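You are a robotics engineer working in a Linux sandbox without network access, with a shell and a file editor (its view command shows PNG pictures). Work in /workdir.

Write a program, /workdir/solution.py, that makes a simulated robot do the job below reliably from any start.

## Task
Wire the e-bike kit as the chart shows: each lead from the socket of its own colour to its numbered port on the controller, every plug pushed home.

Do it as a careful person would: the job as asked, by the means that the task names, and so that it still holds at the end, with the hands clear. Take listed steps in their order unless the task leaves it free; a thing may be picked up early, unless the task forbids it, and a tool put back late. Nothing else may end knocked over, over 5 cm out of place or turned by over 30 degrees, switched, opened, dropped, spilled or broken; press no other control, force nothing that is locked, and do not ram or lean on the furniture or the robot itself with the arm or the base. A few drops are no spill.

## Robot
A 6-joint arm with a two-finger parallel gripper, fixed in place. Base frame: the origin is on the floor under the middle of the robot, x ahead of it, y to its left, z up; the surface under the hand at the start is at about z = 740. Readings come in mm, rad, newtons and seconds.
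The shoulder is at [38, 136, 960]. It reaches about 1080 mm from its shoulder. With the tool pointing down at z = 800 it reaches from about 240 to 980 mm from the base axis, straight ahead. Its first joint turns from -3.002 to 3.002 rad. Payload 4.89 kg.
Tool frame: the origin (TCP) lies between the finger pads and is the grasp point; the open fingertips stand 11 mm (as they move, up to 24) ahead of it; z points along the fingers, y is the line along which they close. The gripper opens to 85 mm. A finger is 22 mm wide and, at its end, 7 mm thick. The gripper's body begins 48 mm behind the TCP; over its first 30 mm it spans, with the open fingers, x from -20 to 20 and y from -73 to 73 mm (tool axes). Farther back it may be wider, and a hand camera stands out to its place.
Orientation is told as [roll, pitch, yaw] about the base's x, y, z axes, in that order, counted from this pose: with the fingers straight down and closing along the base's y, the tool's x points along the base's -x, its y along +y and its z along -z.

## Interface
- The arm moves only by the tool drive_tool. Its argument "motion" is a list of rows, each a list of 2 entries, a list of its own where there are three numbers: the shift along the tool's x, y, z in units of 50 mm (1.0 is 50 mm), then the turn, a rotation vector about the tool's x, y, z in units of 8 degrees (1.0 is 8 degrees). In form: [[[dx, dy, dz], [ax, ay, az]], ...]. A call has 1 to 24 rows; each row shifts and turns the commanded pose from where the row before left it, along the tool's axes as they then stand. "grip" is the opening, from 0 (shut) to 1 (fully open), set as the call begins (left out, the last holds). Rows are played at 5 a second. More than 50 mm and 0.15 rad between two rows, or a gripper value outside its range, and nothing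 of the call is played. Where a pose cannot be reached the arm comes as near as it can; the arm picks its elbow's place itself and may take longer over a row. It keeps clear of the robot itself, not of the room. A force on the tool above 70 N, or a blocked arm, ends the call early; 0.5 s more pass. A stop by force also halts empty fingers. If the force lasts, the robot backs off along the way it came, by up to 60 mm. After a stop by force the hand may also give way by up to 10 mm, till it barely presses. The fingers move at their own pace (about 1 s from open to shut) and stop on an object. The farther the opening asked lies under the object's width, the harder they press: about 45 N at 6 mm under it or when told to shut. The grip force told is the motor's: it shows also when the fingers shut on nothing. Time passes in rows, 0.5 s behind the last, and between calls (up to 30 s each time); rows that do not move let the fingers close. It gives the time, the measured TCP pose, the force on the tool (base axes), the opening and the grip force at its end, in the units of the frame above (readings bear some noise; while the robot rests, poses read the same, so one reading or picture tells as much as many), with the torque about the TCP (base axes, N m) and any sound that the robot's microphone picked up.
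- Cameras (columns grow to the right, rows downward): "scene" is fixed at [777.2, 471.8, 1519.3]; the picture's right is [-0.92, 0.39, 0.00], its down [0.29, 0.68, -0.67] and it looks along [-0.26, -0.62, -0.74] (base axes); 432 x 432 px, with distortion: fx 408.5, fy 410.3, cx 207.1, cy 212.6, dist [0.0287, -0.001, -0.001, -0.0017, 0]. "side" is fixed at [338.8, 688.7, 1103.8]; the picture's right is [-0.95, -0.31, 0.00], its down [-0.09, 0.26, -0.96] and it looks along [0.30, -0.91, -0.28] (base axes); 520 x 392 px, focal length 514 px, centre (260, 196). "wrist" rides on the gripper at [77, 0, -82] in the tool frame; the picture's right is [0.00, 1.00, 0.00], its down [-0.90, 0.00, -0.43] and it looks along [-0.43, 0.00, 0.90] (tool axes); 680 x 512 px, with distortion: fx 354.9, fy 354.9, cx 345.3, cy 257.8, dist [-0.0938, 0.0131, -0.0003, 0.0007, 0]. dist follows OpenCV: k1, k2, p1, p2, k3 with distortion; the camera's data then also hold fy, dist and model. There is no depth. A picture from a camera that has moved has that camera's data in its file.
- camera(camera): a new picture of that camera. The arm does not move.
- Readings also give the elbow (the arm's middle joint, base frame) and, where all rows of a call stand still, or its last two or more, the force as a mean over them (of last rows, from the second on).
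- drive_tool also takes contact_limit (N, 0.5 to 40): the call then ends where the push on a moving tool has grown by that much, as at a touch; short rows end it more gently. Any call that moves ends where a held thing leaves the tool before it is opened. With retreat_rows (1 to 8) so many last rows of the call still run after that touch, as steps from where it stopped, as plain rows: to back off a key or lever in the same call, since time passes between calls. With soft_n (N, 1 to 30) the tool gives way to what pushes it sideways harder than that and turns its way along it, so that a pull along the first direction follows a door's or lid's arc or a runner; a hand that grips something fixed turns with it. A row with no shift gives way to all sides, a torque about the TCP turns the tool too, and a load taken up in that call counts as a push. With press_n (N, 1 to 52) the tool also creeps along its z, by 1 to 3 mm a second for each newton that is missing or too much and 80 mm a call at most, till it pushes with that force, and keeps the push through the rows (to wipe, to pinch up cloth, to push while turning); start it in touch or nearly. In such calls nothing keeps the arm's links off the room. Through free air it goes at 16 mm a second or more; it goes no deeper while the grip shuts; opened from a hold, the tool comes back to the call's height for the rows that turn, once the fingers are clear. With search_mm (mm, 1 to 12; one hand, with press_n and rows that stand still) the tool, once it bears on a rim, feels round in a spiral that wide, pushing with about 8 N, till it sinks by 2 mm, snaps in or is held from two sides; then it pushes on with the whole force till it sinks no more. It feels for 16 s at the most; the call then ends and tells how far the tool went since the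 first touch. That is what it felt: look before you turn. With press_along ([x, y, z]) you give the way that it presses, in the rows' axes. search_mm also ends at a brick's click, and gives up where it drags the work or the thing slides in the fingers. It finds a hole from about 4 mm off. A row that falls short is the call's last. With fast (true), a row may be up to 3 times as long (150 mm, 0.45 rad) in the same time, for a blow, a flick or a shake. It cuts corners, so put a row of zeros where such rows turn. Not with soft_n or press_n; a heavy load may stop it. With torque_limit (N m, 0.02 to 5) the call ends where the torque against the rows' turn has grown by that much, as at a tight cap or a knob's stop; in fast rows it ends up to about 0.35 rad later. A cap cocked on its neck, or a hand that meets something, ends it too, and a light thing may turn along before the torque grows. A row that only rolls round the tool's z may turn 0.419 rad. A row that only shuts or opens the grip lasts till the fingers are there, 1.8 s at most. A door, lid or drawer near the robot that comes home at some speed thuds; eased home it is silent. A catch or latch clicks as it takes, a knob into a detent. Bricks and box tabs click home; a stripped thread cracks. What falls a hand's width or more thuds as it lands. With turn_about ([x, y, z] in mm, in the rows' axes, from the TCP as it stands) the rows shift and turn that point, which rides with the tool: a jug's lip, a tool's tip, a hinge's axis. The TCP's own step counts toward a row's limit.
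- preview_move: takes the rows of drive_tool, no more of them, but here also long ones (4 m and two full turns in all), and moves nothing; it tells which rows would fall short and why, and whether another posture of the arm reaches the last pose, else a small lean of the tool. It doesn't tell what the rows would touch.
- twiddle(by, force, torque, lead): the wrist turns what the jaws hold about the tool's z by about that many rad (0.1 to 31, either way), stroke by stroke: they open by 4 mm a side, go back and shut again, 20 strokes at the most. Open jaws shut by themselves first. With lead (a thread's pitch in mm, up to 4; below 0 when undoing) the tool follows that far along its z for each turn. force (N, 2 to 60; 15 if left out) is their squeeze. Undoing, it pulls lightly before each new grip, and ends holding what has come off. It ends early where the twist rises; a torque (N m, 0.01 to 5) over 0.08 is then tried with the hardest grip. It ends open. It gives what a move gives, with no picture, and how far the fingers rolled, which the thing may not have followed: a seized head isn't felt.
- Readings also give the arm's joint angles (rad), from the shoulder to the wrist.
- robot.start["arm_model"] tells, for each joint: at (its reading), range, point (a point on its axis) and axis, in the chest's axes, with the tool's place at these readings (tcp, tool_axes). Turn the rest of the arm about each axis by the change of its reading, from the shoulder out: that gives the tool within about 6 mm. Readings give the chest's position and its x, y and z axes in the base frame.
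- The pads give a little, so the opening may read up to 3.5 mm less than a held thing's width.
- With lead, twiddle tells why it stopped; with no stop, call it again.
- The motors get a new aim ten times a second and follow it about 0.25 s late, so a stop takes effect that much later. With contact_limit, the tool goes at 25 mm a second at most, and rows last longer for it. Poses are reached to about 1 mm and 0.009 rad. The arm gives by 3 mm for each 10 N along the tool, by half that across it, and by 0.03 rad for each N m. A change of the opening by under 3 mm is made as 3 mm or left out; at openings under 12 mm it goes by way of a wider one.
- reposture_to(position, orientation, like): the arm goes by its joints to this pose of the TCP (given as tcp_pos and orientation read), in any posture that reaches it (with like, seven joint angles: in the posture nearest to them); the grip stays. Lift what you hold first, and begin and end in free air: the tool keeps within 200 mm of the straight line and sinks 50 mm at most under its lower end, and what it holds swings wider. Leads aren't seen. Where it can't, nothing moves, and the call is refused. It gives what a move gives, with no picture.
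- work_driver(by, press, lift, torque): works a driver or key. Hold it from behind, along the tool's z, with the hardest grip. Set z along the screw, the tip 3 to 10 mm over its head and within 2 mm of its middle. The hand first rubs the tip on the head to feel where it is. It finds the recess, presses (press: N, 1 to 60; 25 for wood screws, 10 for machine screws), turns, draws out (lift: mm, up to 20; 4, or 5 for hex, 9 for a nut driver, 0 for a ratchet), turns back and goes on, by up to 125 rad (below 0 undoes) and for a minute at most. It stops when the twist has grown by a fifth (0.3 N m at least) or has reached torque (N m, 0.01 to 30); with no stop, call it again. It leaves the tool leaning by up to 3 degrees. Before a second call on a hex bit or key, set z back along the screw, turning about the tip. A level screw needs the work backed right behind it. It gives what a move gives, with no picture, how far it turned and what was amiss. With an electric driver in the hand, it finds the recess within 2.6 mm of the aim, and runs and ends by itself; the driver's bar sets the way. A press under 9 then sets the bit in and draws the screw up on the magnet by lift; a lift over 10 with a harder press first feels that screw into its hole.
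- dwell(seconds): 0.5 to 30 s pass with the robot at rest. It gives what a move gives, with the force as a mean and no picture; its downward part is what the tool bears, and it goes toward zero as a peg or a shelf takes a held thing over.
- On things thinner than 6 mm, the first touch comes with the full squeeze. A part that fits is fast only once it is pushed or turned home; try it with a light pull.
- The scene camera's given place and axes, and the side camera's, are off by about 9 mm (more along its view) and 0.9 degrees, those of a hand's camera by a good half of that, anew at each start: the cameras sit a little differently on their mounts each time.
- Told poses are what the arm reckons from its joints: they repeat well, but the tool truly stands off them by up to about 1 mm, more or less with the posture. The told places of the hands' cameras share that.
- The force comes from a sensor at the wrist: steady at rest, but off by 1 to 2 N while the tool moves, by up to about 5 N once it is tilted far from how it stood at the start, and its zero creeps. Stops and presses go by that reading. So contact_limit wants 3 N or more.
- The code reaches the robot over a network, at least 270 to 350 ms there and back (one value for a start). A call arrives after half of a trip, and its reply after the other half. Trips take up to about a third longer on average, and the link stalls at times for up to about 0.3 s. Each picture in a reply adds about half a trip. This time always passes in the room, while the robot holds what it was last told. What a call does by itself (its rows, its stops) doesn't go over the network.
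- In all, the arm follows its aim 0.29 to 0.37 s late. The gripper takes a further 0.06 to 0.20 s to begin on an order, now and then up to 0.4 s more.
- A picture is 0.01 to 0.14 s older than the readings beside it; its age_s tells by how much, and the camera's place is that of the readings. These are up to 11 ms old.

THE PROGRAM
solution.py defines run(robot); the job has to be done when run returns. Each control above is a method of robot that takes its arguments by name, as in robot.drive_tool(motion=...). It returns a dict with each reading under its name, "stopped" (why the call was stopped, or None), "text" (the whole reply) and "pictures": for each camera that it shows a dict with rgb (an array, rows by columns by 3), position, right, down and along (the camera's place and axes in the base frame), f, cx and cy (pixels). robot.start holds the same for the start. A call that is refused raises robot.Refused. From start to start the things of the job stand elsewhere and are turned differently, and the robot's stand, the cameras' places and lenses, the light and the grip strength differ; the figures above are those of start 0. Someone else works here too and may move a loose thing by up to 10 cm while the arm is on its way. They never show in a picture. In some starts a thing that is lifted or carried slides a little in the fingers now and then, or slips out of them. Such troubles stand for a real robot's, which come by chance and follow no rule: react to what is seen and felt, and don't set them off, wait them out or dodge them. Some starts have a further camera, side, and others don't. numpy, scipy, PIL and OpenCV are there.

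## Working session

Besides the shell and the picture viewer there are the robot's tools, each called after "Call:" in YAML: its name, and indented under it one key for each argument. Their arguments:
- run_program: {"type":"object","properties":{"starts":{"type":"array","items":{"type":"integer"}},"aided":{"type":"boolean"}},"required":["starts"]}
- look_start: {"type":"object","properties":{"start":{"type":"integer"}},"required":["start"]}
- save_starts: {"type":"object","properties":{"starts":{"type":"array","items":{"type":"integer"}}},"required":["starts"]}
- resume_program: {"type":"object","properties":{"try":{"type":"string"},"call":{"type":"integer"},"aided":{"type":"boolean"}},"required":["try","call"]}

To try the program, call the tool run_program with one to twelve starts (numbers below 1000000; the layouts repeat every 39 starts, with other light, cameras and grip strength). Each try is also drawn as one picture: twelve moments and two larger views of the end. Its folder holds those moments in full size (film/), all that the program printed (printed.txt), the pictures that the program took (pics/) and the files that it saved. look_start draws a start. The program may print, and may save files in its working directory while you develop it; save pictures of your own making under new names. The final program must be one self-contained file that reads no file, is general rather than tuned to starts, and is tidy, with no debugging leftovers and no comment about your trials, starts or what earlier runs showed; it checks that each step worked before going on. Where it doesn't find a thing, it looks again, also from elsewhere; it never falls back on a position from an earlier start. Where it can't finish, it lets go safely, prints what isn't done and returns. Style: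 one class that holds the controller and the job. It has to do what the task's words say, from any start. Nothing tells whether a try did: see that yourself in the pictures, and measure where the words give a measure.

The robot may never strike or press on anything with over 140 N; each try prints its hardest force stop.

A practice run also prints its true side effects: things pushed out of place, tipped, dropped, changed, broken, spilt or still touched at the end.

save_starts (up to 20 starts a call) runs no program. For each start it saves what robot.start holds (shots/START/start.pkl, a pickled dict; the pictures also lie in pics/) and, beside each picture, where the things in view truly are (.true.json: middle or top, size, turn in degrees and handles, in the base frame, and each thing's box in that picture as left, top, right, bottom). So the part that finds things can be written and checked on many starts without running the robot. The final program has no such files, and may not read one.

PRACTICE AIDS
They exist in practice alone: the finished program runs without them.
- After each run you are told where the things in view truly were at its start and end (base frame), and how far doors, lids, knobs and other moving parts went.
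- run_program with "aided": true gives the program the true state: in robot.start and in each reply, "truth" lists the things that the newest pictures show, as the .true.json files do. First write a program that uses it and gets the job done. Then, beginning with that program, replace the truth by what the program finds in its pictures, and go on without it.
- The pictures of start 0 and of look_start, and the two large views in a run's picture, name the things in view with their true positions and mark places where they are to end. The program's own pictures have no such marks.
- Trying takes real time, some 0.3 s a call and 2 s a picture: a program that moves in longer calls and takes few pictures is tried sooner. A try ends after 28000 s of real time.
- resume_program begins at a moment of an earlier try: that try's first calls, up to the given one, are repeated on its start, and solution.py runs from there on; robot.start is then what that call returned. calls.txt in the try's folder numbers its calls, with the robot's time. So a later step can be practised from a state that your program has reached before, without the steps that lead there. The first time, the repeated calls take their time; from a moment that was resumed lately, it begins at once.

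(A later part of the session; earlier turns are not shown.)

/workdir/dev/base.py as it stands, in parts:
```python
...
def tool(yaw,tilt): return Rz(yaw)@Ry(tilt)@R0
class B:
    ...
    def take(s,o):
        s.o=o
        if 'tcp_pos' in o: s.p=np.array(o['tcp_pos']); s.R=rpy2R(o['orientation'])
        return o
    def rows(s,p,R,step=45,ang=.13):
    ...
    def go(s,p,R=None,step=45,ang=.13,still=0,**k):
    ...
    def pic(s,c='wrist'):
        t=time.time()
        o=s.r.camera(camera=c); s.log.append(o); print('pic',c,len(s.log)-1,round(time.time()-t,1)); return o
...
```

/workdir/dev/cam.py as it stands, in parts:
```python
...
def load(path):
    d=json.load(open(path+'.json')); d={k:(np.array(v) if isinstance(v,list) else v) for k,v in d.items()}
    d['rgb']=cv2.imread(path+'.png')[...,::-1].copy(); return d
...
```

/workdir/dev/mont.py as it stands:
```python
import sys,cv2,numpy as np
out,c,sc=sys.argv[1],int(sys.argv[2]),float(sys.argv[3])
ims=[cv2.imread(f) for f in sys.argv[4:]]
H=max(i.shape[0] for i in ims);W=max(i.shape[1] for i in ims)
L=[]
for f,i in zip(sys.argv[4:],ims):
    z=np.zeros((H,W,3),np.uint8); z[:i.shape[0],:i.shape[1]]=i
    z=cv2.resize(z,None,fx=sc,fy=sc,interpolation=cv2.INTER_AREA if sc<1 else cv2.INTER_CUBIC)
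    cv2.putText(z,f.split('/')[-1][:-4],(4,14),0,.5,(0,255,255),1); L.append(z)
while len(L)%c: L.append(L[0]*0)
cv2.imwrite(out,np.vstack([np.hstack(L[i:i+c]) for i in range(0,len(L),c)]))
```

Call:
run_program:
  starts: [0]
  aided: true

```text
start 0: the program ran to its end; ended at 63 s after 30 calls; force stops 0; side effects: blue lead b is still touched; picture: runs/005_start0/film.png
truly, at the start (base frame, mm): red lead middle [392.0, -414.0, 743.0]; red plug middle [387.0, -317.0, 746.0], turned -8.0 degrees; red plug middle [426.0, -323.0, 746.0], turned -8.0 degrees; green lead middle [617.0, 155.0, 743.0]; green plug middle [589.0, 62.0, 746.0], turned -4.0 degrees; green plug middle [629.0, 59.0, 746.0], turned -4.0 degrees; purple lead middle [681.0, -532.0, 743.0]; purple plug middle [669.0, -436.0, 746.0], turned -4.0 degrees; purple plug middle [708.0, -439.0, 746.0], turned -4.0 degrees; blue lead middle [425.0, 48.0, 743.0]; blue plug middle [408.0, -47.0, 746.0], turned 2.0 degrees; blue plug middle [448.0, -46.0, 746.0], turned 2.0 degrees; white lead middle [771.0, 188.0, 743.0]; white plug middle [749.0, 93.0, 746.0], turned -1.0 degrees; white plug middle [789.0, 92.0, 746.0], turned -1.0 degrees; yellow lead middle [671.0, 217.0, 743.0]
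truly, at the end (base frame, mm): red lead middle [392.0, -414.0, 743.0]; red plug middle [387.0, -317.0, 746.0], turned -8.0 degrees; red plug middle [426.0, -323.0, 746.0], turned -8.0 degrees; green lead middle [617.0, 155.0, 743.0]; green plug middle [589.0, 62.0, 746.0], turned -4.0 degrees; green plug middle [629.0, 59.0, 746.0], turned -4.0 degrees; purple lead middle [681.0, -532.0, 743.0]; purple plug middle [669.0, -436.0, 746.0], turned -4.0 degrees; purple plug middle [708.0, -439.0, 746.0], turned -4.0 degrees; blue lead middle [389.0, -131.0, 783.0]; blue plug middle [331.0, -7.0, 746.0], turned 20.0 degrees; blue plug middle [399.0, -218.0, 878.0], turned 90.0 degrees; white lead middle [771.0, 188.0, 743.0]; white plug middle [749.0, 93.0, 746.0], turned -1.0 degrees; white plug middle [789.0, 92.0, 746.0], turned -1.0 degrees; yellow lead middle [671.0, 217.0, 743.0]
 [434.0, 305.0, 940.0], None, None), ('blue plug', [419.0, 305.0, 779.0], 116.0, 7), ('blue plug', [420.0, 233.0, 1062.0], 89.0, 93)]
go [ 420  250 1030] err [ 0.1 -0.4 -0.4] [-0.004  0.    -0.006] t 29.4 F [0.6, 0.1, -0.4] op 11.8 44.7 None None 5.5
pic side 3 1.5
[('blue lead', [422.0, 326.0, 955.0], None, None), ('blue plug', [401.0, 325.0, 798.0], 139.0, 7), ('blue plug', [420.0, 268.0, 1014.0], -90.0, 3)]
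go [ 420  250 1030] err [-0.1  0.1 -0.1] [ 0.     0.002 -0.004] t 34.4 F [1.9, -0.5, -1.9] op 11.8 44.4 None None 7.7
pic side 4 1.7
[('blue lead', [486.0, 253.0, 948.0], None, None), ('blue plug', [475.0, 280.0, 792.0], 51.0, 11), ('blue plug', [438.0, 250.0, 1014.0], -180.0, 3)]
go [ 400  100 1030] err [ 0.5 -0.4 -0.3] [-0.002  0.002 -0.003] t 38.5 F [1.5, 0.3, -1.6] op 11.8 44.2 None None 6.6
go [400 100 900] err [ 0.4 -1.1 36. ] [-0.002  0.002 -0.005] t 40.7 F [1.8, -0.4, -1.2] op 11.8 45.1 None None 5.0
pic side 5 2.4
[('blue lead', [493.0, 97.0, 891.0], None, None), ('blue plug', [473.0, 134.0, 761.0], 74.0, 29), ('blue plug', [419.0, 99.0, 920.0], -180.0, 3)]
go [400 100 820] err [  0.4  -1.1 116. ] [-0.002  0.002 -0.005] t 42.4 F [1.7, -0.7, -0.8] op 11.8 44.1 None None 2.0
pic side 6 1.3
[('blue lead', [493.0, 97.0, 891.0], None, None), ('blue plug', [473.0, 134.0, 761.0], 75.0, 29), ('blue plug', [419.0, 99.0, 920.0], -180.0, 3)]
go [ 400  100 1050] err [  0.   -0.7 116.2] [-0.002  0.003  0.   ] t 46.5 F [-0.1, 0.3, -0.7] op 11.8 44.5 None None 8.5
go [ 400  300 1050] err [  0.5  -0.2 115.8] [-0.002  0.003 -0.002] t 49.4 F [0.4, 0.2, -0.3] op 11.8 44.7 None None 7.6
go [400 100 820] err [ -0.3  -0.9 115.6] [-0.005 -0.     0.001] t 53.5 F [1.2, 0.0, -0.3] op 11.8 44.7 None None 10.8
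pic side 7 2.0
[('blue lead', [406.0, 196.0, 895.0], None, None), ('blue plug', [371.0, 190.0, 762.0], 159.0, 23), ('blue plug', [399.0, 118.0, 919.0], -90.0, 4)]
go [ 400 -100  820] err [ -0.6  -1.1 116.3] [ 0.     0.002 -0.002] t 57.0 F [1.0, 0.3, -0.9] op 11.8 44.7 None None 7.1
pic side 8 1.5
[('blue lead', [406.0, -9.0, 881.0], None, None), ('blue plug', [335.0, 24.0, 759.0], 112.0, 41), ('blue plug', [399.0, -82.0, 920.0], -90.0, 3)]
pic scene 9 1.7
go [ 400 -200  780] err [ -0.5  -1.2 116.5] [ 0.002 -0.003 -0.001] t 61.6 F [-0.3, 0.6, -0.7] op 11.8 45.0 None None 8.4
pic side 10 1.6
[('blue lead', [389.0, -131.0, 783.0], None, None), ('blue plug', [331.0, -7.0, 746.0], 20.0, 90), ('blue plug', [400.0, -218.0, 878.0], 91.0, 93)]
pic scene 11 1.9
..........
```

```bash
cd /workdir/runs/005_start0; grep blue printed.txt; cd pics; python3 /workdir/dev/mont.py /workdir/dev/m.png 4 1 $(ls *.png | tail -n +4 )
```

```text
[('blue lead', [396.0, 243.0, 898.0], None, None), ('blue plug', [348.0, 271.0, 762.0], 145.0, 25), ('blue plug', [380.0, 133.0, 982.0], -179.0, 90)]
[('blue lead', [473.0, 241.0, 940.0], None, None), ('blue plug', [463.0, 264.0, 780.0], 32.0, 11), ('blue plug', [404.0, 250.0, 1061.0], 8.0, 93)]
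[('blue lead', [434.0, 305.0, 940.0], None, None), ('blue plug', [419.0, 305.0, 779.0], 116.0, 7), ('blue plug', [420.0, 233.0, 1062.0], 89.0, 93)]
[('blue lead', [422.0, 326.0, 955.0], None, None), ('blue plug', [401.0, 325.0, 798.0], 139.0, 7), ('blue plug', [420.0, 268.0, 1014.0], -90.0, 3)]
[('blue lead', [486.0, 253.0, 948.0], None, None), ('blue plug', [475.0, 280.0, 792.0], 51.0, 11), ('blue plug', [438.0, 250.0, 1014.0], -180.0, 3)]
[('blue lead', [493.0, 97.0, 891.0], None, None), ('blue plug', [473.0, 134.0, 761.0], 74.0, 29), ('blue plug', [419.0, 99.0, 920.0], -180.0, 3)]
[('blue lead', [493.0, 97.0, 891.0], None, None), ('blue plug', [473.0, 134.0, 761.0], 75.0, 29), ('blue plug', [419.0, 99.0, 920.0], -180.0, 3)]
[('blue lead', [406.0, 196.0, 895.0], None, None), ('blue plug', [371.0, 190.0, 762.0], 159.0, 23), ('blue plug', [399.0, 118.0, 919.0], -90.0, 4)]
[('blue lead', [406.0, -9.0, 881.0], None, None), ('blue plug', [335.0, 24.0, 759.0], 112.0, 41), ('blue plug', [399.0, -82.0, 920.0], -90.0, 3)]
[('blue lead', [389.0, -131.0, 783.0], None, None), ('blue plug', [331.0, -7.0, 746.0], 20.0, 90), ('blue plug', [400.0, -218.0, 878.0], 91.0, 93)]
```

View /workdir/dev/m.png

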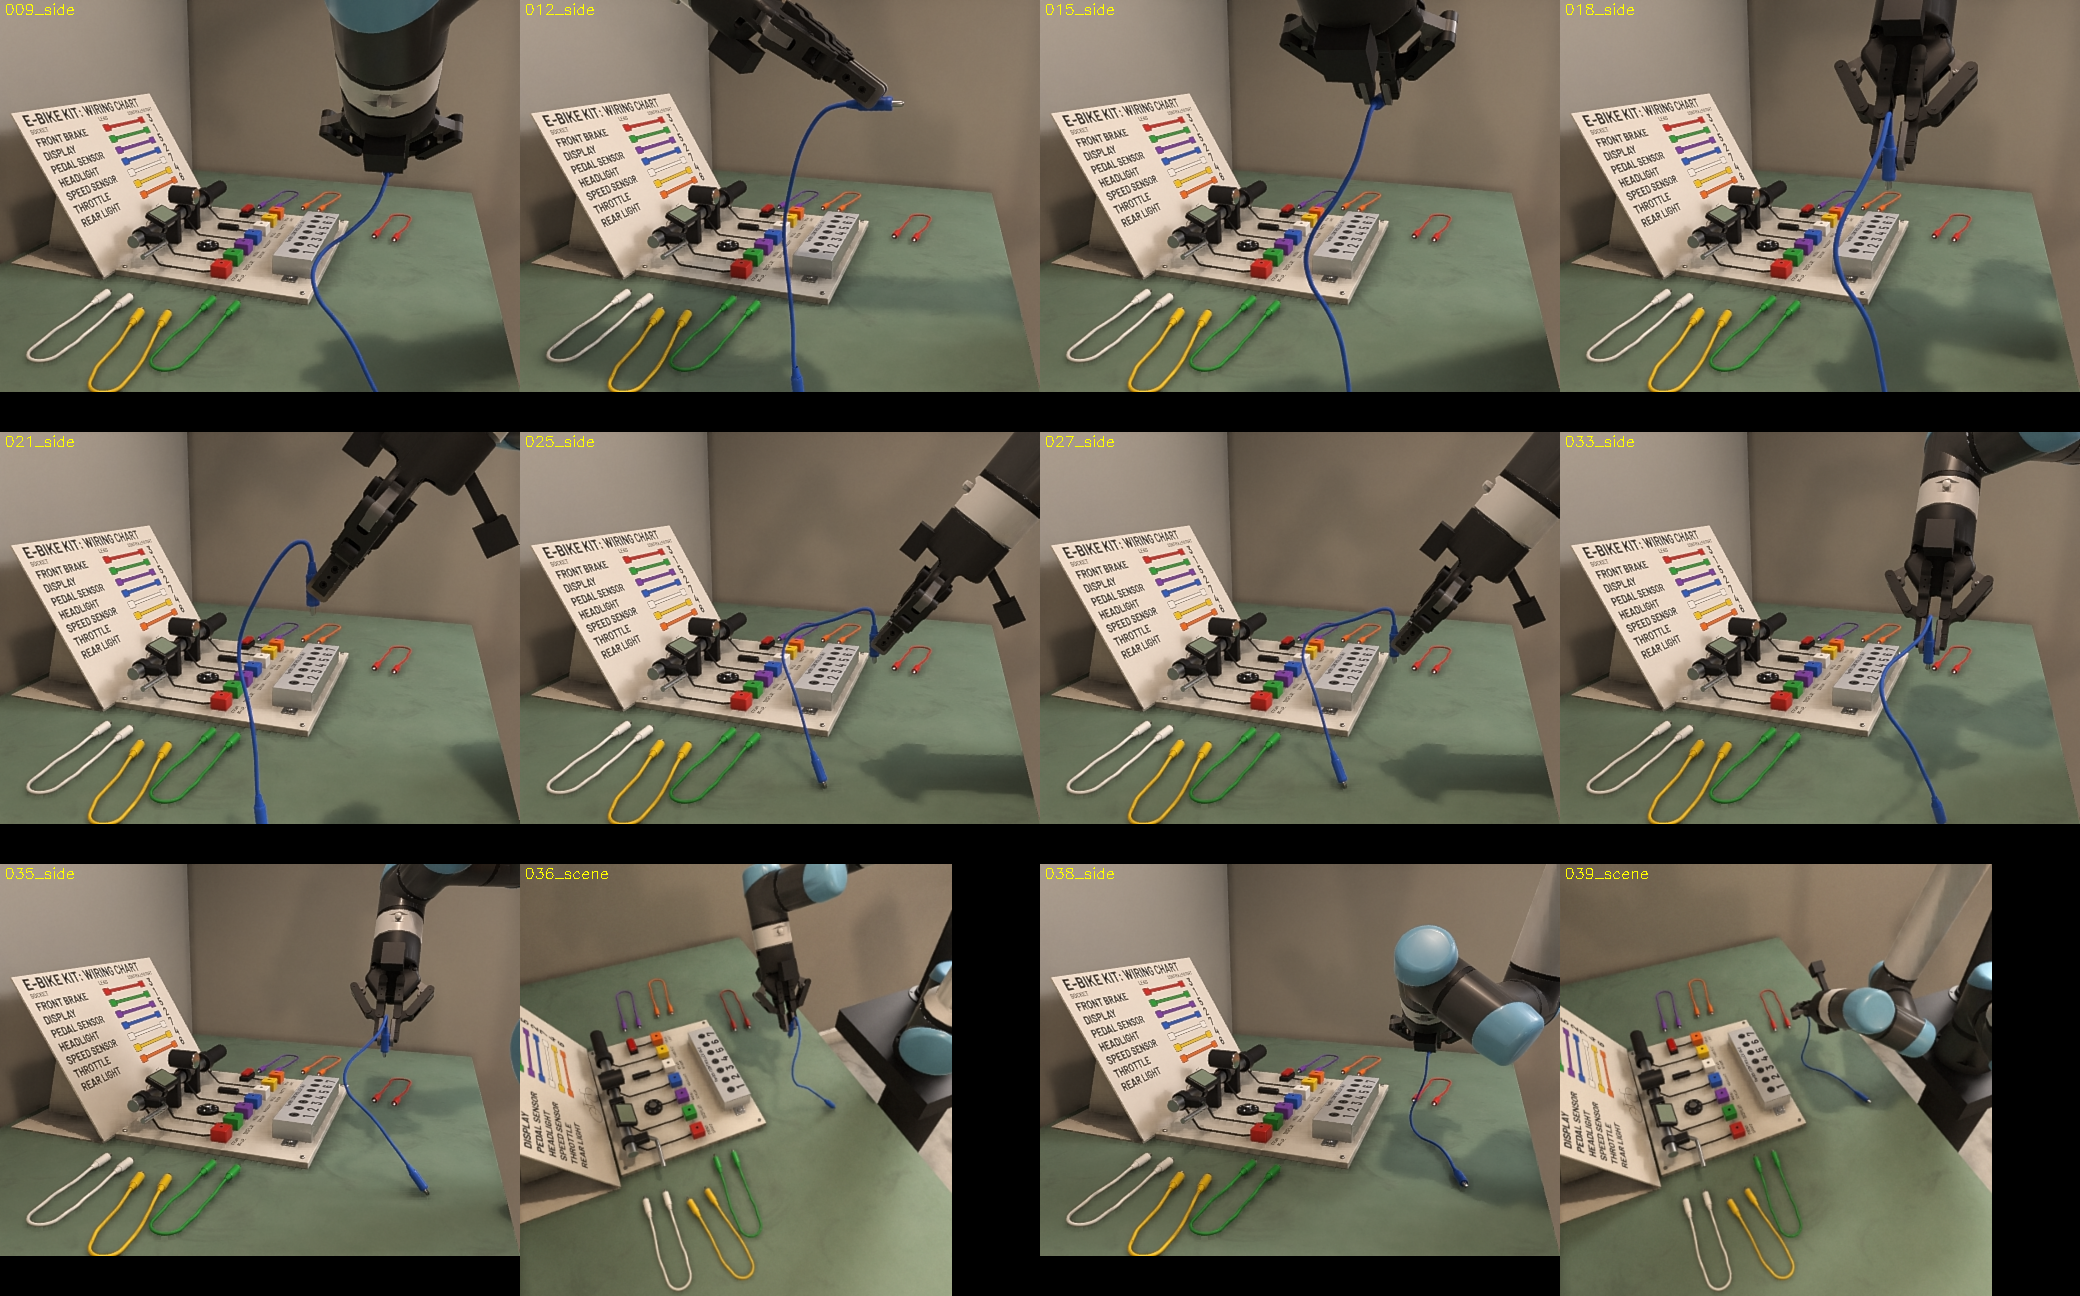

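```bash
cd /workdir; cat > dev/st.py <<'E'
import json,numpy as np
np.set_printoptions(precision=0,suppress=True,linewidth=200)
A={}
for i in range(39):
    T=json.load(open(f'shots/{i}/pics/000_scene.true.json'))['things']
    for t in T:
        if 'plug' in t['name']: A.setdefault(t['name'],[]).append(t['centre']+[t['yaw'],t['tilt'],i])
        elif 'lead' not in t['name']: print(t)
for k,v in A.items():
    v=np.array(v); print(k,len(v),v.min(0),v.max(0),v.mean(0)); print('   odd',v[(abs(v[:,2]-746)>1)|(abs(v[:,4]-90)>2)].tolist())
E
python3 dev/st.py
cat dev/base.py > solution.py; cat >> solution.py <<'E'
def run(robot):
    b=B(robot); t0=time.time()
    b.go([580,-150,1100],tool(0,25)); b.pic()
    b.go([600,120,1050],tool(0,25)); b.pic()
    b.go([600,-420,1050],tool(0,25)); b.pic()
    print(t0,time.time())
E
```

```text
red plug 78 [ 384. -532.  746.  -57.   89.    0.] [ 736. -180.  746.   38.   90.   38.] [ 547. -366.  746.    6.   90.   19.]
   odd []
green plug 78 [574.  10. 746. -21.  90.   0.] [826. 286. 746.  40.  90.  38.] [689. 138. 746.   5.  90.  19.]
   odd []
purple plug 78 [ 664. -518.  746. -107.   88.    0.] [ 942. -274.  746.  148.   90.   38.] [ 803. -397.  746.    4.   90.   19.]
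   odd []
blue plug 78 [408. -47. 746. -37.  90.   0.] [738. 228. 746.  36.  90.  38.] [527.  96. 746.  -0.  90.  19.]
   odd []
white plug 78 [ 744.   21.  746. -156.   87.    0.] [1053.  294.  747.  151.   95.   38.] [872. 150. 746.  -4.  90.  19.]
   odd [[824.0, 123.0, 747.0, -156.0, 95.0, 1.0], [843.0, 110.0, 746.0, -111.0, 87.0, 5.0]]
```

Call:
run_program:
  starts: [1,5,7,9,13,22]

```text
start 1: the program ran to its end; ended at 10 s after 6 calls; force stops 0; side effects: none; picture: runs/006_start1/film.png
truly, at the start (base frame, mm): red lead middle [494.0, -528.0, 743.0]; red plug middle [494.0, -430.0, 746.0], turned -11.0 degrees; red plug middle [533.0, -439.0, 746.0], turned -11.0 degrees; green lead middle [650.0, 223.0, 743.0]; green plug middle [634.0, 127.0, 746.0], turned 3.0 degrees; green plug middle [674.0, 128.0, 746.0], turned 3.0 degrees; purple lead middle [781.0, -529.0, 743.0]; purple plug middle [782.0, -432.0, 746.0], turned -12.0 degrees; purple plug middle [821.0, -440.0, 746.0], turned -12.0 degrees; blue lead middle [505.0, 198.0, 743.0]; blue plug middle [505.0, 100.0, 746.0], turned 13.0 degrees; blue plug middle [544.0, 109.0, 746.0], turned 13.0 degrees; white lead middle [903.0, 172.0, 744.0]; white plug middle [824.0, 123.0, 747.0], turned -156.0 degrees; white plug middle [850.0, 95.0, 746.0], turned 151.0 degrees; yellow lead middle [790.0, 213.0, 743.0]
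truly, at the end (base frame, mm): red lead middle [494.0, -528.0, 743.0]; red plug middle [494.0, -430.0, 746.0], turned -11.0 degrees; red plug middle [533.0, -439.0, 746.0], turned -11.0 degrees; green lead middle [650.0, 223.0, 743.0]; green plug middle [634.0, 127.0, 746.0], turned 3.0 degrees; green plug middle [674.0, 128.0, 746.0], turned 3.0 degrees; purple lead middle [781.0, -529.0, 743.0]; purple plug middle [782.0, -432.0, 746.0], turned -12.0 degrees; purple plug middle [821.0, -440.0, 746.0], turned -12.0 degrees; blue lead middle [505.0, 198.0, 743.0]; blue plug middle [505.0, 100.0, 746.0], turned 13.0 degrees; blue plug middle [544.0, 109.0, 746.0], turned 13.0 degrees; white lead middle [903.0, 172.0, 744.0]; white plug middle [824.0, 123.0, 747.0], turned -156.0 degrees; white plug middle [850.0, 95.0, 746.0], turned 151.0 degrees; yellow lead middle [790.0, 213.0, 743.0]
go [ 580 -150 1100] err [ 0.2  0.3 -0.2] [-0.002 -0.003  0.003] t 2.1 F [0.1, 0.2, 0.1] op 85.2 0.0 None None 1.8
pic wrist 0 2.0
go [ 600  120 1050] err [-0.1  1.  -0.8] [-0.003 -0.002  0.003] t 5.1 F [0.6, 0.6, -0.9] op 85.2 0.1 None None 2.0
pic wrist 1 2.0
go [ 600 -420 1050] err [-0.6  0.2 -0.6] [ 0.003 -0.002  0.001] t 9.0 F [0.6, 1.6, 0.6] op 85.2 0.0 None None 3.0
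pic wrist 2 1.7
1798076025.497649 1798076038.0113907

start 5: the program ran to its end; ended at 11 s after 6 calls; force stops 0; side effects: none; picture: runs/006_start5/film.png
truly, at the start (base frame, mm): red lead middle [584.0, -581.0, 744.0]; red plug middle [523.0, -506.0, 746.0], turned 26.0 degrees; red plug middle [557.0, -487.0, 746.0], turned 16.0 degrees; green lead middle [658.0, 104.0, 743.0]; green plug middle [682.0, 10.0, 746.0], turned 27.0 degrees; green plug middle [718.0, 27.0, 746.0], turned 27.0 degrees; purple lead middle [850.0, -600.0, 743.0]; purple plug middle [798.0, -518.0, 746.0], turned 21.0 degrees; purple plug middle [836.0, -504.0, 746.0], turned 21.0 degrees; blue lead middle [506.0, 65.0, 743.0]; blue plug middle [519.0, -31.0, 746.0], turned 21.0 degrees; blue plug middle [557.0, -17.0, 746.0], turned 21.0 degrees; white lead middle [898.0, 191.0, 744.0]; white plug middle [843.0, 110.0, 746.0], turned -111.0 degrees; white plug middle [885.0, 93.0, 746.0], turned -17.0 degrees; yellow lead middle [852.0, 103.0, 743.0]
truly, at the end (base frame, mm): red lead middle [584.0, -581.0, 744.0]; red plug middle [523.0, -506.0, 746.0], turned 26.0 degrees; red plug middle [557.0, -487.0, 746.0], turned 16.0 degrees; green lead middle [658.0, 104.0, 743.0]; green plug middle [682.0, 10.0, 746.0], turned 27.0 degrees; green plug middle [718.0, 27.0, 746.0], turned 27.0 degrees; purple lead middle [850.0, -600.0, 743.0]; purple plug middle [798.0, -518.0, 746.0], turned 21.0 degrees; purple plug middle [836.0, -504.0, 746.0], turned 21.0 degrees; blue lead middle [506.0, 65.0, 743.0]; blue plug middle [519.0, -31.0, 746.0], turned 21.0 degrees; blue plug middle [557.0, -17.0, 746.0], turned 21.0 degrees; white lead middle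 [898.0, 191.0, 744.0]; white plug middle [843.0, 110.0, 746.0], turned -111.0 degrees; white plug middle [885.0, 93.0, 746.0], turned -17.0 degrees; yellow lead middle [852.0, 103.0, 743.0]
go [ 580 -150 1100] err [-0.3 -1.  -0.1] [ 0.004 -0.002 -0.001] t 2.8 F [0.4, -0.2, 0.6] op 85.2 0.1 None None 2.3
pic wrist 0 2.3
go [ 600  120 1050] err [-0.4  0.8 -0.8] [-0.002  0.001  0.003] t 5.7 F [0.5, -0.5, 0.4] op 85.2 0.2 None None 2.2
pic wrist 1 2.6
go [ 600 -420 1050] err [-0.1  0.7 -0.6] [0.002 0.001 0.002] t 10.7 F [0.2, 0.0, 0.9] op 85.2 0.1 None None 3.7
pic wrist 2 2.3
1798075992.923679 1798076008.2609437

start 7: the program ran to its end; ended at 10 s after 6 calls; force stops 0; side effects: none; picture: runs/006_start7/film.png
truly, at the start (base frame, mm): red lead middle [544.0, -376.0, 743.0]; red plug middle [482.0, -301.0, 746.0], turned 28.0 degrees; red plug middle [517.0, -282.0, 746.0], turned 28.0 degrees; green lead middle [645.0, 263.0, 743.0]; green plug middle [638.0, 166.0, 746.0], turned 8.0 degrees; green plug middle [677.0, 172.0, 746.0], turned 9.0 degrees; purple lead middle [761.0, -420.0, 743.0]; purple plug middle [768.0, -324.0, 746.0], turned -15.0 degrees; purple plug middle [807.0, -335.0, 746.0], turned -15.0 degrees; blue lead middle [438.0, 262.0, 743.0]; blue plug middle [447.0, 165.0, 746.0], turned 18.0 degrees; blue plug middle [485.0, 178.0, 746.0], turned 18.0 degrees; white lead middle [827.0, 279.0, 743.0]; white plug middle [866.0, 186.0, 746.0], turned 38.0 degrees; white plug middle [892.0, 213.0, 746.0], turned 28.0 degrees; yellow lead middle [809.0, 276.0, 746.0]
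truly, at the end (base frame, mm): red lead middle [544.0, -376.0, 743.0]; red plug middle [482.0, -301.0, 746.0], turned 28.0 degrees; red plug middle [517.0, -282.0, 746.0], turned 28.0 degrees; green lead middle [645.0, 263.0, 743.0]; green plug middle [638.0, 166.0, 746.0], turned 8.0 degrees; green plug middle [677.0, 172.0, 746.0], turned 9.0 degrees; purple lead middle [761.0, -420.0, 743.0]; purple plug middle [768.0, -324.0, 746.0], turned -15.0 degrees; purple plug middle [807.0, -335.0, 746.0], turned -15.0 degrees; blue lead middle [438.0, 262.0, 743.0]; blue plug middle [447.0, 165.0, 746.0], turned 18.0 degrees; blue plug middle [485.0, 178.0, 746.0], turned 18.0 degrees; white lead middle [827.0, 279.0, 743.0]; white plug middle [866.0, 186.0, 746.0], turned 38.0 degrees; white plug middle [892.0, 213.0, 746.0], turned 28.0 degrees; yellow lead middle [809.0, 276.0, 746.0]
go [ 580 -150 1100] err [-0.4 -0.2 -0.2] [-0.002 -0.005  0.001] t 1.7 F [0.9, 0.2, -0.5] op 85.1 0.1 None None 1.4
pic wrist 0 1.8
go [ 600  120 1050] err [-0.5  0.9  0.2] [-0.005 -0.003  0.002] t 4.6 F [1.1, 0.3, -0.2] op 85.1 0.0 None None 2.1
pic wrist 1 1.7
go [ 600 -420 1050] err [0.1 1.8 1. ] [-0.001 -0.003  0.   ] t 9.5 F [0.6, 0.1, -0.5] op 85.1 0.0 None None 3.8
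pic wrist 2 2.6
1798075993.4734752 1798076007.013707

start 9: the program ran to its end; ended at 9 s after 6 calls; force stops 0; side effects: none; picture: runs/006_start9/film.png
truly, at the start (base frame, mm): red lead middle [582.0, -538.0, 743.0]; red plug middle [523.0, -460.0, 746.0], turned 26.0 degrees; red plug middle [559.0, -443.0, 746.0], turned 27.0 degrees; green lead middle [667.0, 196.0, 743.0]; green plug middle [636.0, 104.0, 746.0], turned -6.0 degrees; green plug middle [676.0, 100.0, 746.0], turned -6.0 degrees; purple lead middle [713.0, -535.0, 743.0]; purple plug middle [727.0, -437.0, 746.0], turned -16.0 degrees; purple plug middle [756.0, -452.0, 746.0], turned -13.0 degrees; blue lead middle [568.0, 184.0, 743.0]; blue plug middle [547.0, 89.0, 746.0], turned 1.0 degrees; blue plug middle [587.0, 89.0, 746.0], turned 1.0 degrees; white lead middle [849.0, 149.0, 743.0]; white plug middle [791.0, 72.0, 746.0], turned -25.0 degrees; white plug middle [827.0, 55.0, 746.0], turned -25.0 degrees; yellow lead middle [733.0, 185.0, 743.0]
truly, at the end (base frame, mm): red lead middle [582.0, -538.0, 743.0]; red plug middle [523.0, -460.0, 746.0], turned 26.0 degrees; red plug middle [559.0, -443.0, 746.0], turned 27.0 degrees; green lead middle [667.0, 196.0, 743.0]; green plug middle [636.0, 104.0, 746.0], turned -6.0 degrees; green plug middle [676.0, 100.0, 746.0], turned -6.0 degrees; purple lead middle [713.0, -535.0, 743.0]; purple plug middle [727.0, -437.0, 746.0], turned -16.0 degrees; purple plug middle [756.0, -452.0, 746.0], turned -13.0 degrees; blue lead middle [568.0, 184.0, 743.0]; blue plug middle [547.0, 89.0, 746.0], turned 1.0 degrees; blue plug middle [587.0, 89.0, 746.0], turned 1.0 degrees; white lead middle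 [849.0, 149.0, 743.0]; white plug middle [791.0, 72.0, 746.0], turned -25.0 degrees; white plug middle [827.0, 55.0, 746.0], turned -25.0 degrees; yellow lead middle [733.0, 185.0, 743.0]
go [ 580 -150 1100] err [-0.4 -0.3  0.2] [ 0.002 -0.007 -0.001] t 1.7 F [-0.1, -1.5, 0.0] op 85.1 0.1 None None 1.5
pic wrist 0 2.2
go [ 600  120 1050] err [-0.4  0.2 -0.3] [-0.     0.002  0.002] t 4.6 F [-1.1, -1.2, 0.1] op 85.1 0.1 None None 1.9
pic wrist 1 1.6
go [ 600 -420 1050] err [-1.2 -0.4 -0.4] [0.004 0.001 0.   ] t 8.6 F [0.2, -0.7, 0.4] op 85.1 0.1 None None 3.0
pic wrist 2 2.2
1798076024.5243952 1798076036.9230475

start 13: the program ran to its end; ended at 11 s after 6 calls; force stops 0; side effects: none; picture: runs/006_start13/film.png
truly, at the start (base frame, mm): red lead middle [704.0, -464.0, 743.0]; red plug middle [650.0, -383.0, 746.0], turned 22.0 degrees; red plug middle [687.0, -368.0, 746.0], turned 22.0 degrees; green lead middle [802.0, 201.0, 743.0]; green plug middle [781.0, 106.0, 746.0], turned -1.0 degrees; green plug middle [820.0, 105.0, 746.0], turned 0.0 degrees; purple lead middle [827.0, -559.0, 743.0]; purple plug middle [809.0, -464.0, 746.0], turned 5.0 degrees; purple plug middle [849.0, -465.0, 746.0], turned 3.0 degrees; blue lead middle [592.0, 118.0, 743.0]; blue plug middle [576.0, 22.0, 746.0], turned 3.0 degrees; blue plug middle [616.0, 24.0, 746.0], turned 3.0 degrees; white lead middle [988.0, 236.0, 743.0]; white plug middle [948.0, 147.0, 746.0], turned -12.0 degrees; white plug middle [987.0, 138.0, 746.0], turned -12.0 degrees; yellow lead middle [881.0, 227.0, 743.0]
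truly, at the end (base frame, mm): red lead middle [704.0, -464.0, 743.0]; red plug middle [650.0, -383.0, 746.0], turned 22.0 degrees; red plug middle [687.0, -368.0, 746.0], turned 22.0 degrees; green lead middle [802.0, 201.0, 743.0]; green plug middle [781.0, 106.0, 746.0], turned -1.0 degrees; green plug middle [820.0, 105.0, 746.0], turned 0.0 degrees; purple lead middle [827.0, -559.0, 743.0]; purple plug middle [809.0, -464.0, 746.0], turned 5.0 degrees; purple plug middle [849.0, -465.0, 746.0], turned 3.0 degrees; blue lead middle [592.0, 118.0, 743.0]; blue plug middle [576.0, 22.0, 746.0], turned 3.0 degrees; blue plug middle [616.0, 24.0, 746.0], turned 3.0 degrees; white lead middle [988.0, 236.0, 743.0]; white plug middle [948.0, 147.0, 746.0], turned -12.0 degrees; white plug middle [987.0, 138.0, 746.0], turned -12.0 degrees; yellow lead middle [881.0, 227.0, 743.0]
go [ 580 -150 1100] err [ 0.  -0.5 -0.2] [ 0.002 -0.004 -0.003] t 2.9 F [1.0, 0.0, 0.3] op 85.3 0.0 None None 2.4
pic wrist 0 2.5
go [ 600  120 1050] err [-0.5  0.4  0.2] [-0.005 -0.001  0.   ] t 5.8 F [0.4, 0.0, 0.1] op 85.3 0.2 None None 2.1
pic wrist 1 2.6
go [ 600 -420 1050] err [0.2 1.1 0.1] [-0.002 -0.002 -0.001] t 10.7 F [1.0, 0.2, 0.7] op 85.3 0.2 None None 3.7
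pic wrist 2 2.2
1798075992.5658958 1798076008.015468

start 22: the program ran to its end; ended at 10 s after 6 calls; force stops 0; side effects: none; picture: runs/006_start22/film.png
truly, at the start (base frame, mm): red lead middle [451.0, -525.0, 743.0]; red plug middle [466.0, -428.0, 746.0], turned -21.0 degrees; red plug middle [504.0, -443.0, 746.0], turned -21.0 degrees; green lead middle [653.0, 147.0, 743.0]; green plug middle [631.0, 52.0, 746.0], turned -1.0 degrees; green plug middle [671.0, 51.0, 746.0], turned -1.0 degrees; purple lead middle [792.0, -537.0, 743.0]; purple plug middle [790.0, -440.0, 746.0], turned -10.0 degrees; purple plug middle [829.0, -447.0, 746.0], turned -10.0 degrees; blue lead middle [521.0, 150.0, 743.0]; blue plug middle [548.0, 56.0, 746.0], turned 29.0 degrees; blue plug middle [583.0, 75.0, 746.0], turned 29.0 degrees; white lead middle [898.0, 163.0, 743.0]; white plug middle [823.0, 100.0, 746.0], turned -37.0 degrees; white plug middle [855.0, 76.0, 746.0], turned -37.0 degrees; yellow lead middle [730.0, 227.0, 743.0]
truly, at the end (base frame, mm): red lead middle [451.0, -525.0, 743.0]; red plug middle [466.0, -428.0, 746.0], turned -21.0 degrees; red plug middle [504.0, -443.0, 746.0], turned -21.0 degrees; green lead middle [653.0, 147.0, 743.0]; green plug middle [631.0, 52.0, 746.0], turned -1.0 degrees; green plug middle [671.0, 51.0, 746.0], turned -1.0 degrees; purple lead middle [792.0, -537.0, 743.0]; purple plug middle [790.0, -440.0, 746.0], turned -10.0 degrees; purple plug middle [829.0, -447.0, 746.0], turned -10.0 degrees; blue lead middle [521.0, 150.0, 743.0]; blue plug middle [548.0, 56.0, 746.0], turned 29.0 degrees; blue plug middle [583.0, 75.0, 746.0], turned 29.0 degrees; white lead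 middle [898.0, 163.0, 743.0]; white plug middle [823.0, 100.0, 746.0], turned -37.0 degrees; white plug middle [855.0, 76.0, 746.0], turned -37.0 degrees; yellow lead middle [730.0, 227.0, 743.0]
go [ 580 -150 1100] err [ 0.4 -0.1 -0.7] [ 0.005  0.002 -0.004] t 2.2 F [-1.2, 1.1, 1.1] op 85.1 0.0 None None 1.9
pic wrist 0 1.7
go [ 600  120 1050] err [-0.3  0.5 -0.6] [-0.002  0.002 -0.001] t 5.2 F [-0.6, -0.1, 1.4] op 85.1 0.1 None None 2.3
pic wrist 1 2.3
go [ 600 -420 1050] err [-0.1  0.2 -0.7] [ 0.003  0.002 -0.003] t 9.2 F [-0.8, 1.0, 0.8] op 85.1 0.1 None None 3.2
pic wrist 2 1.8
1798075991.3441355 1798076004.6507974
```

```bash
cd /workdir; tail -qn1 runs/0{06,07,08,09,10,11}*/printed.txt; ls runs
```

```text
1798076025.497649 1798076038.0113907
1798075992.5658958 1798076008.015468
1798075991.3441355 1798076004.6507974
1798075992.923679 1798076008.2609437
1798075993.4734752 1798076007.013707
1798076024.5243952 1798076036.9230475
003_start0
004_start0
005_start0
006_start1
006_start13
006_start22
006_start5
006_start7
006_start9tail: cannot open 'runs/007*/printed.txt' for reading: No such file or directory
tail: cannot open 'runs/008*/printed.txt' for reading: No such file or directory
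tail: cannot open 'runs/009*/printed.txt' for reading: No such file or directory
tail: cannot open 'runs/010*/printed.txt' for reading: No such file or directory
tail: cannot open 'runs/011*/printed.txt' for reading: No such file or directory
```

```bash
cd /workdir/runs; python3 /workdir/dev/mont.py /workdir/dev/m.png 3 .9 $(for s in 1 5 7 13; do ls 006_start$s/pics/*wrist.png | tail -n 3; done)
```

```text
(no output)
```

View /workdir/dev/m.png

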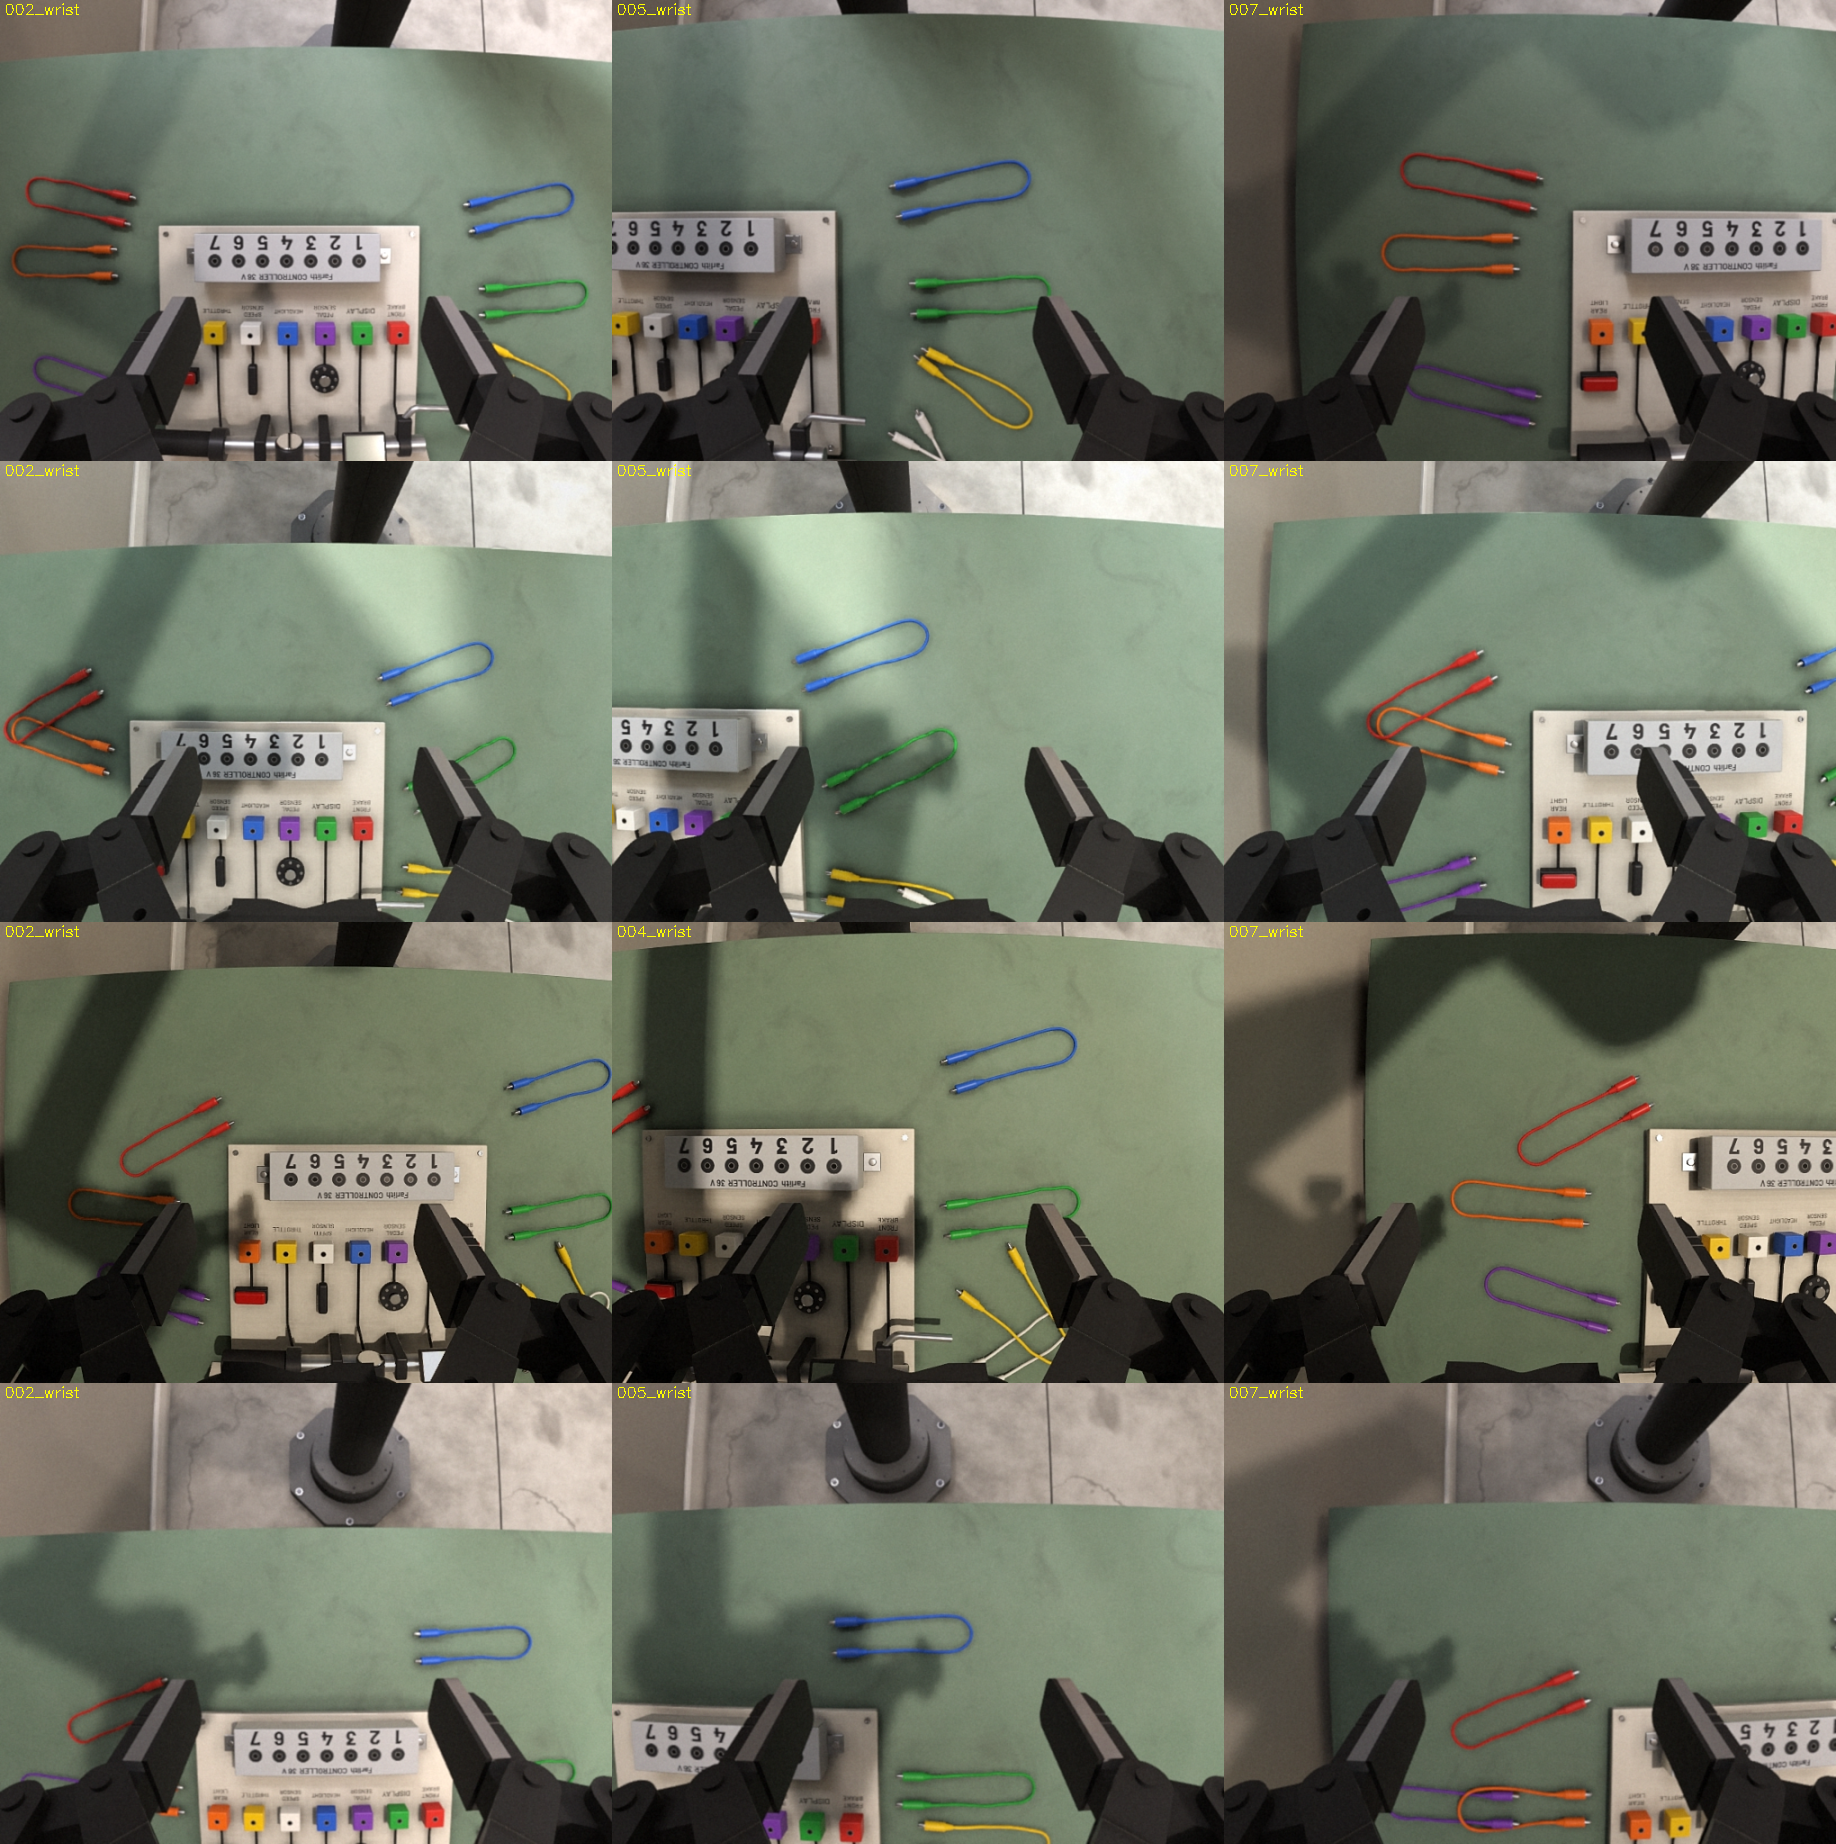

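```bash
cd /workdir; cat dev/base.py > solution.py; cat >> solution.py <<'E'
import builtins,io,contextlib
def q(f,*a,**k):
    with contextlib.redirect_stdout(io.StringIO()): return f(*a,**k)
STD=('time','tcp_pos','orientation','wrist_force','opening','finger_force','joint angles','elbow','chest position','chest axes','moment','mean force')
def run(robot):
    np.set_printoptions(precision=1,suppress=True)
    b=B(robot); a=55
    for P,R in [([400,100,820],tool(0,-35)),([500,-100,765],tool(180,55)),([1050,250,765],tool(90,55)),([600,-150,850],tool(179,0))]:
        cp,cR=b.cp,b.cR; rows=b.rows(P,R,step=100,ang=.5); b.cp,b.cR=cp,cR
        o=robot.preview_move(motion=rows); print({k:v for k,v in o.items() if k not in('truth',)})
    q(b.go,[450,0,900],tool(90,30))
    phi=-88;c=np.array([448,-46,745.5]);d=np.array([np.cos(np.radians(phi)),np.sin(np.radians(phi)),0]);R=tool(phi+180,a)
    p=np.r_[(c-3*d)[:2],740]-R@[-11,0,23.5]
    q(b.go,p+[0,0,60],R,grip=.25);q(b.go,p+[0,0,3],R,step=15);b.go(p+[0,0,-4],R,step=1,contact_limit=3);b.go(b.cp,grip=0,still=3)
    t=b.R.T@(c+24*d-b.p);t[1]=0;print(t)
    q(b.go,b.cp+[0,0,100],step=20); b.pic()
    H=np.array([537.4,-117.3,786]);R=tool(90,a-90)
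    def rep(tag,o):
        T=[(x['centre'],x['yaw'],x['tilt']) for x in o['truth'] if x['name']=='blue plug'][1]
        print(tag,'tip',b.p+b.R@t-H,'F',o.get('mean force',o['wrist_force']),o['moment'],T,o['opening'],o['time'],[l for l in o['text'].split('\n') if l.split(':')[0] not in STD and 'allow' not in l])
    q(b.go,H+[-60,0,30]-R@t,R,step=20);rep('over',q(b.go,H+[0,0,10]-R@t,R,step=20,still=2))
    for off in [(0,0),(2,0),(-2,0),(0,2),(0,-2),(3,0),(-3,0),(0,3),(0,-3),(4,0),(-4,0),(0,4),(0,-4)]:
        q(b.go,H+[*off,3]-R@t,R); rep(off,q(b.go,H+[*off,-6]-R@t,R,step=2,still=2)); q(b.go,H+[*off,3]-R@t,R)
    b.pic()
    q(b.go,H+[3,3.5,1]-R@t,R)
    o=b.take(robot.drive_tool(motion=[[[0,0,0],[0,0,0]]]*5,press_n=8,search_mm=6,press_along=(R.T@[0,0,-1]).tolist())); rep('search',o); b.cp,b.cR=b.p.copy(),b.R.copy(); b.pic()
    rep('up',q(b.go,b.cp+[0,0,25],step=3,still=2));b.cp,b.cR=b.p.copy(),b.R.copy()
    for tl in [6,-6,12,-12,20]:
        R=tool(90,a-90+tl)
        q(b.go,H+[0,0,3]-R@t,R); rep(f'tilt{tl}',q(b.go,H+[0,0,-6]-R@t,R,step=2,still=2)); rep(' push',q(b.go,H+[0,0,-18]-R@t,R,step=2,still=2))
        for z in (-6,-3,0,8): rep(' pull',q(b.go,H+[0,0,z]-R@t,R,step=3,still=2))
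    R=tool(90,a-90)
    q(b.go,H+[0,0,3]-R@t,R);rep(' push',q(b.go,H+[0,0,-18]-R@t,R,step=2,still=2));q(b.go,H+[0,0,-10]-R@t,R)
    for y in (1,2,3,5): rep(f'side{y}',q(b.go,H+[0,y,-10]-R@t,R,still=2))
    b.pic()
    print(' '*3000)
E
```

```text
(no output)
```

Call:
run_program:
  starts: [0]
  aided: true

```text
start 0: the program ran to its end; ended at 181 s after 100 calls; force stops 0; side effects: blue lead b is still touched; picture: runs/007_start0/film.png
truly, at the start (base frame, mm): red lead middle [392.0, -414.0, 743.0]; red plug middle [387.0, -317.0, 746.0], turned -8.0 degrees; red plug middle [426.0, -323.0, 746.0], turned -8.0 degrees; green lead middle [617.0, 155.0, 743.0]; green plug middle [589.0, 62.0, 746.0], turned -4.0 degrees; green plug middle [629.0, 59.0, 746.0], turned -4.0 degrees; purple lead middle [681.0, -532.0, 743.0]; purple plug middle [669.0, -436.0, 746.0], turned -4.0 degrees; purple plug middle [708.0, -439.0, 746.0], turned -4.0 degrees; blue lead middle [425.0, 48.0, 743.0]; blue plug middle [408.0, -47.0, 746.0], turned 2.0 degrees; blue plug middle [448.0, -46.0, 746.0], turned 2.0 degrees; white lead middle [771.0, 188.0, 743.0]; white plug middle [749.0, 93.0, 746.0], turned -1.0 degrees; white plug middle [789.0, 92.0, 746.0], turned -1.0 degrees; yellow lead middle [671.0, 217.0, 743.0]
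truly, at the end (base frame, mm): red lead middle [392.0, -414.0, 743.0]; red plug middle [387.0, -317.0, 746.0], turned -8.0 degrees; red plug middle [426.0, -323.0, 746.0], turned -8.0 degrees; green lead middle [617.0, 155.0, 743.0]; green plug middle [589.0, 62.0, 746.0], turned -4.0 degrees; green plug middle [629.0, 59.0, 746.0], turned -4.0 degrees; purple lead middle [681.0, -532.0, 743.0]; purple plug middle [669.0, -436.0, 746.0], turned -4.0 degrees; purple plug middle [708.0, -439.0, 746.0], turned -4.0 degrees; blue lead middle [510.0, -26.0, 838.0]; blue plug middle [436.0, -67.0, 755.0], turned -166.0 degrees; blue plug middle [537.0, -112.0, 808.0], turned -89.0 degrees; white lead middle [771.0, 188.0, 743.0]; white plug middle [749.0, 93.0, 746.0], turned -1.0 degrees; white plug middle [789.0, 92.0, 746.0], turned -1.0 degrees; yellow lead middle [671.0, 217.0, 743.0]
```

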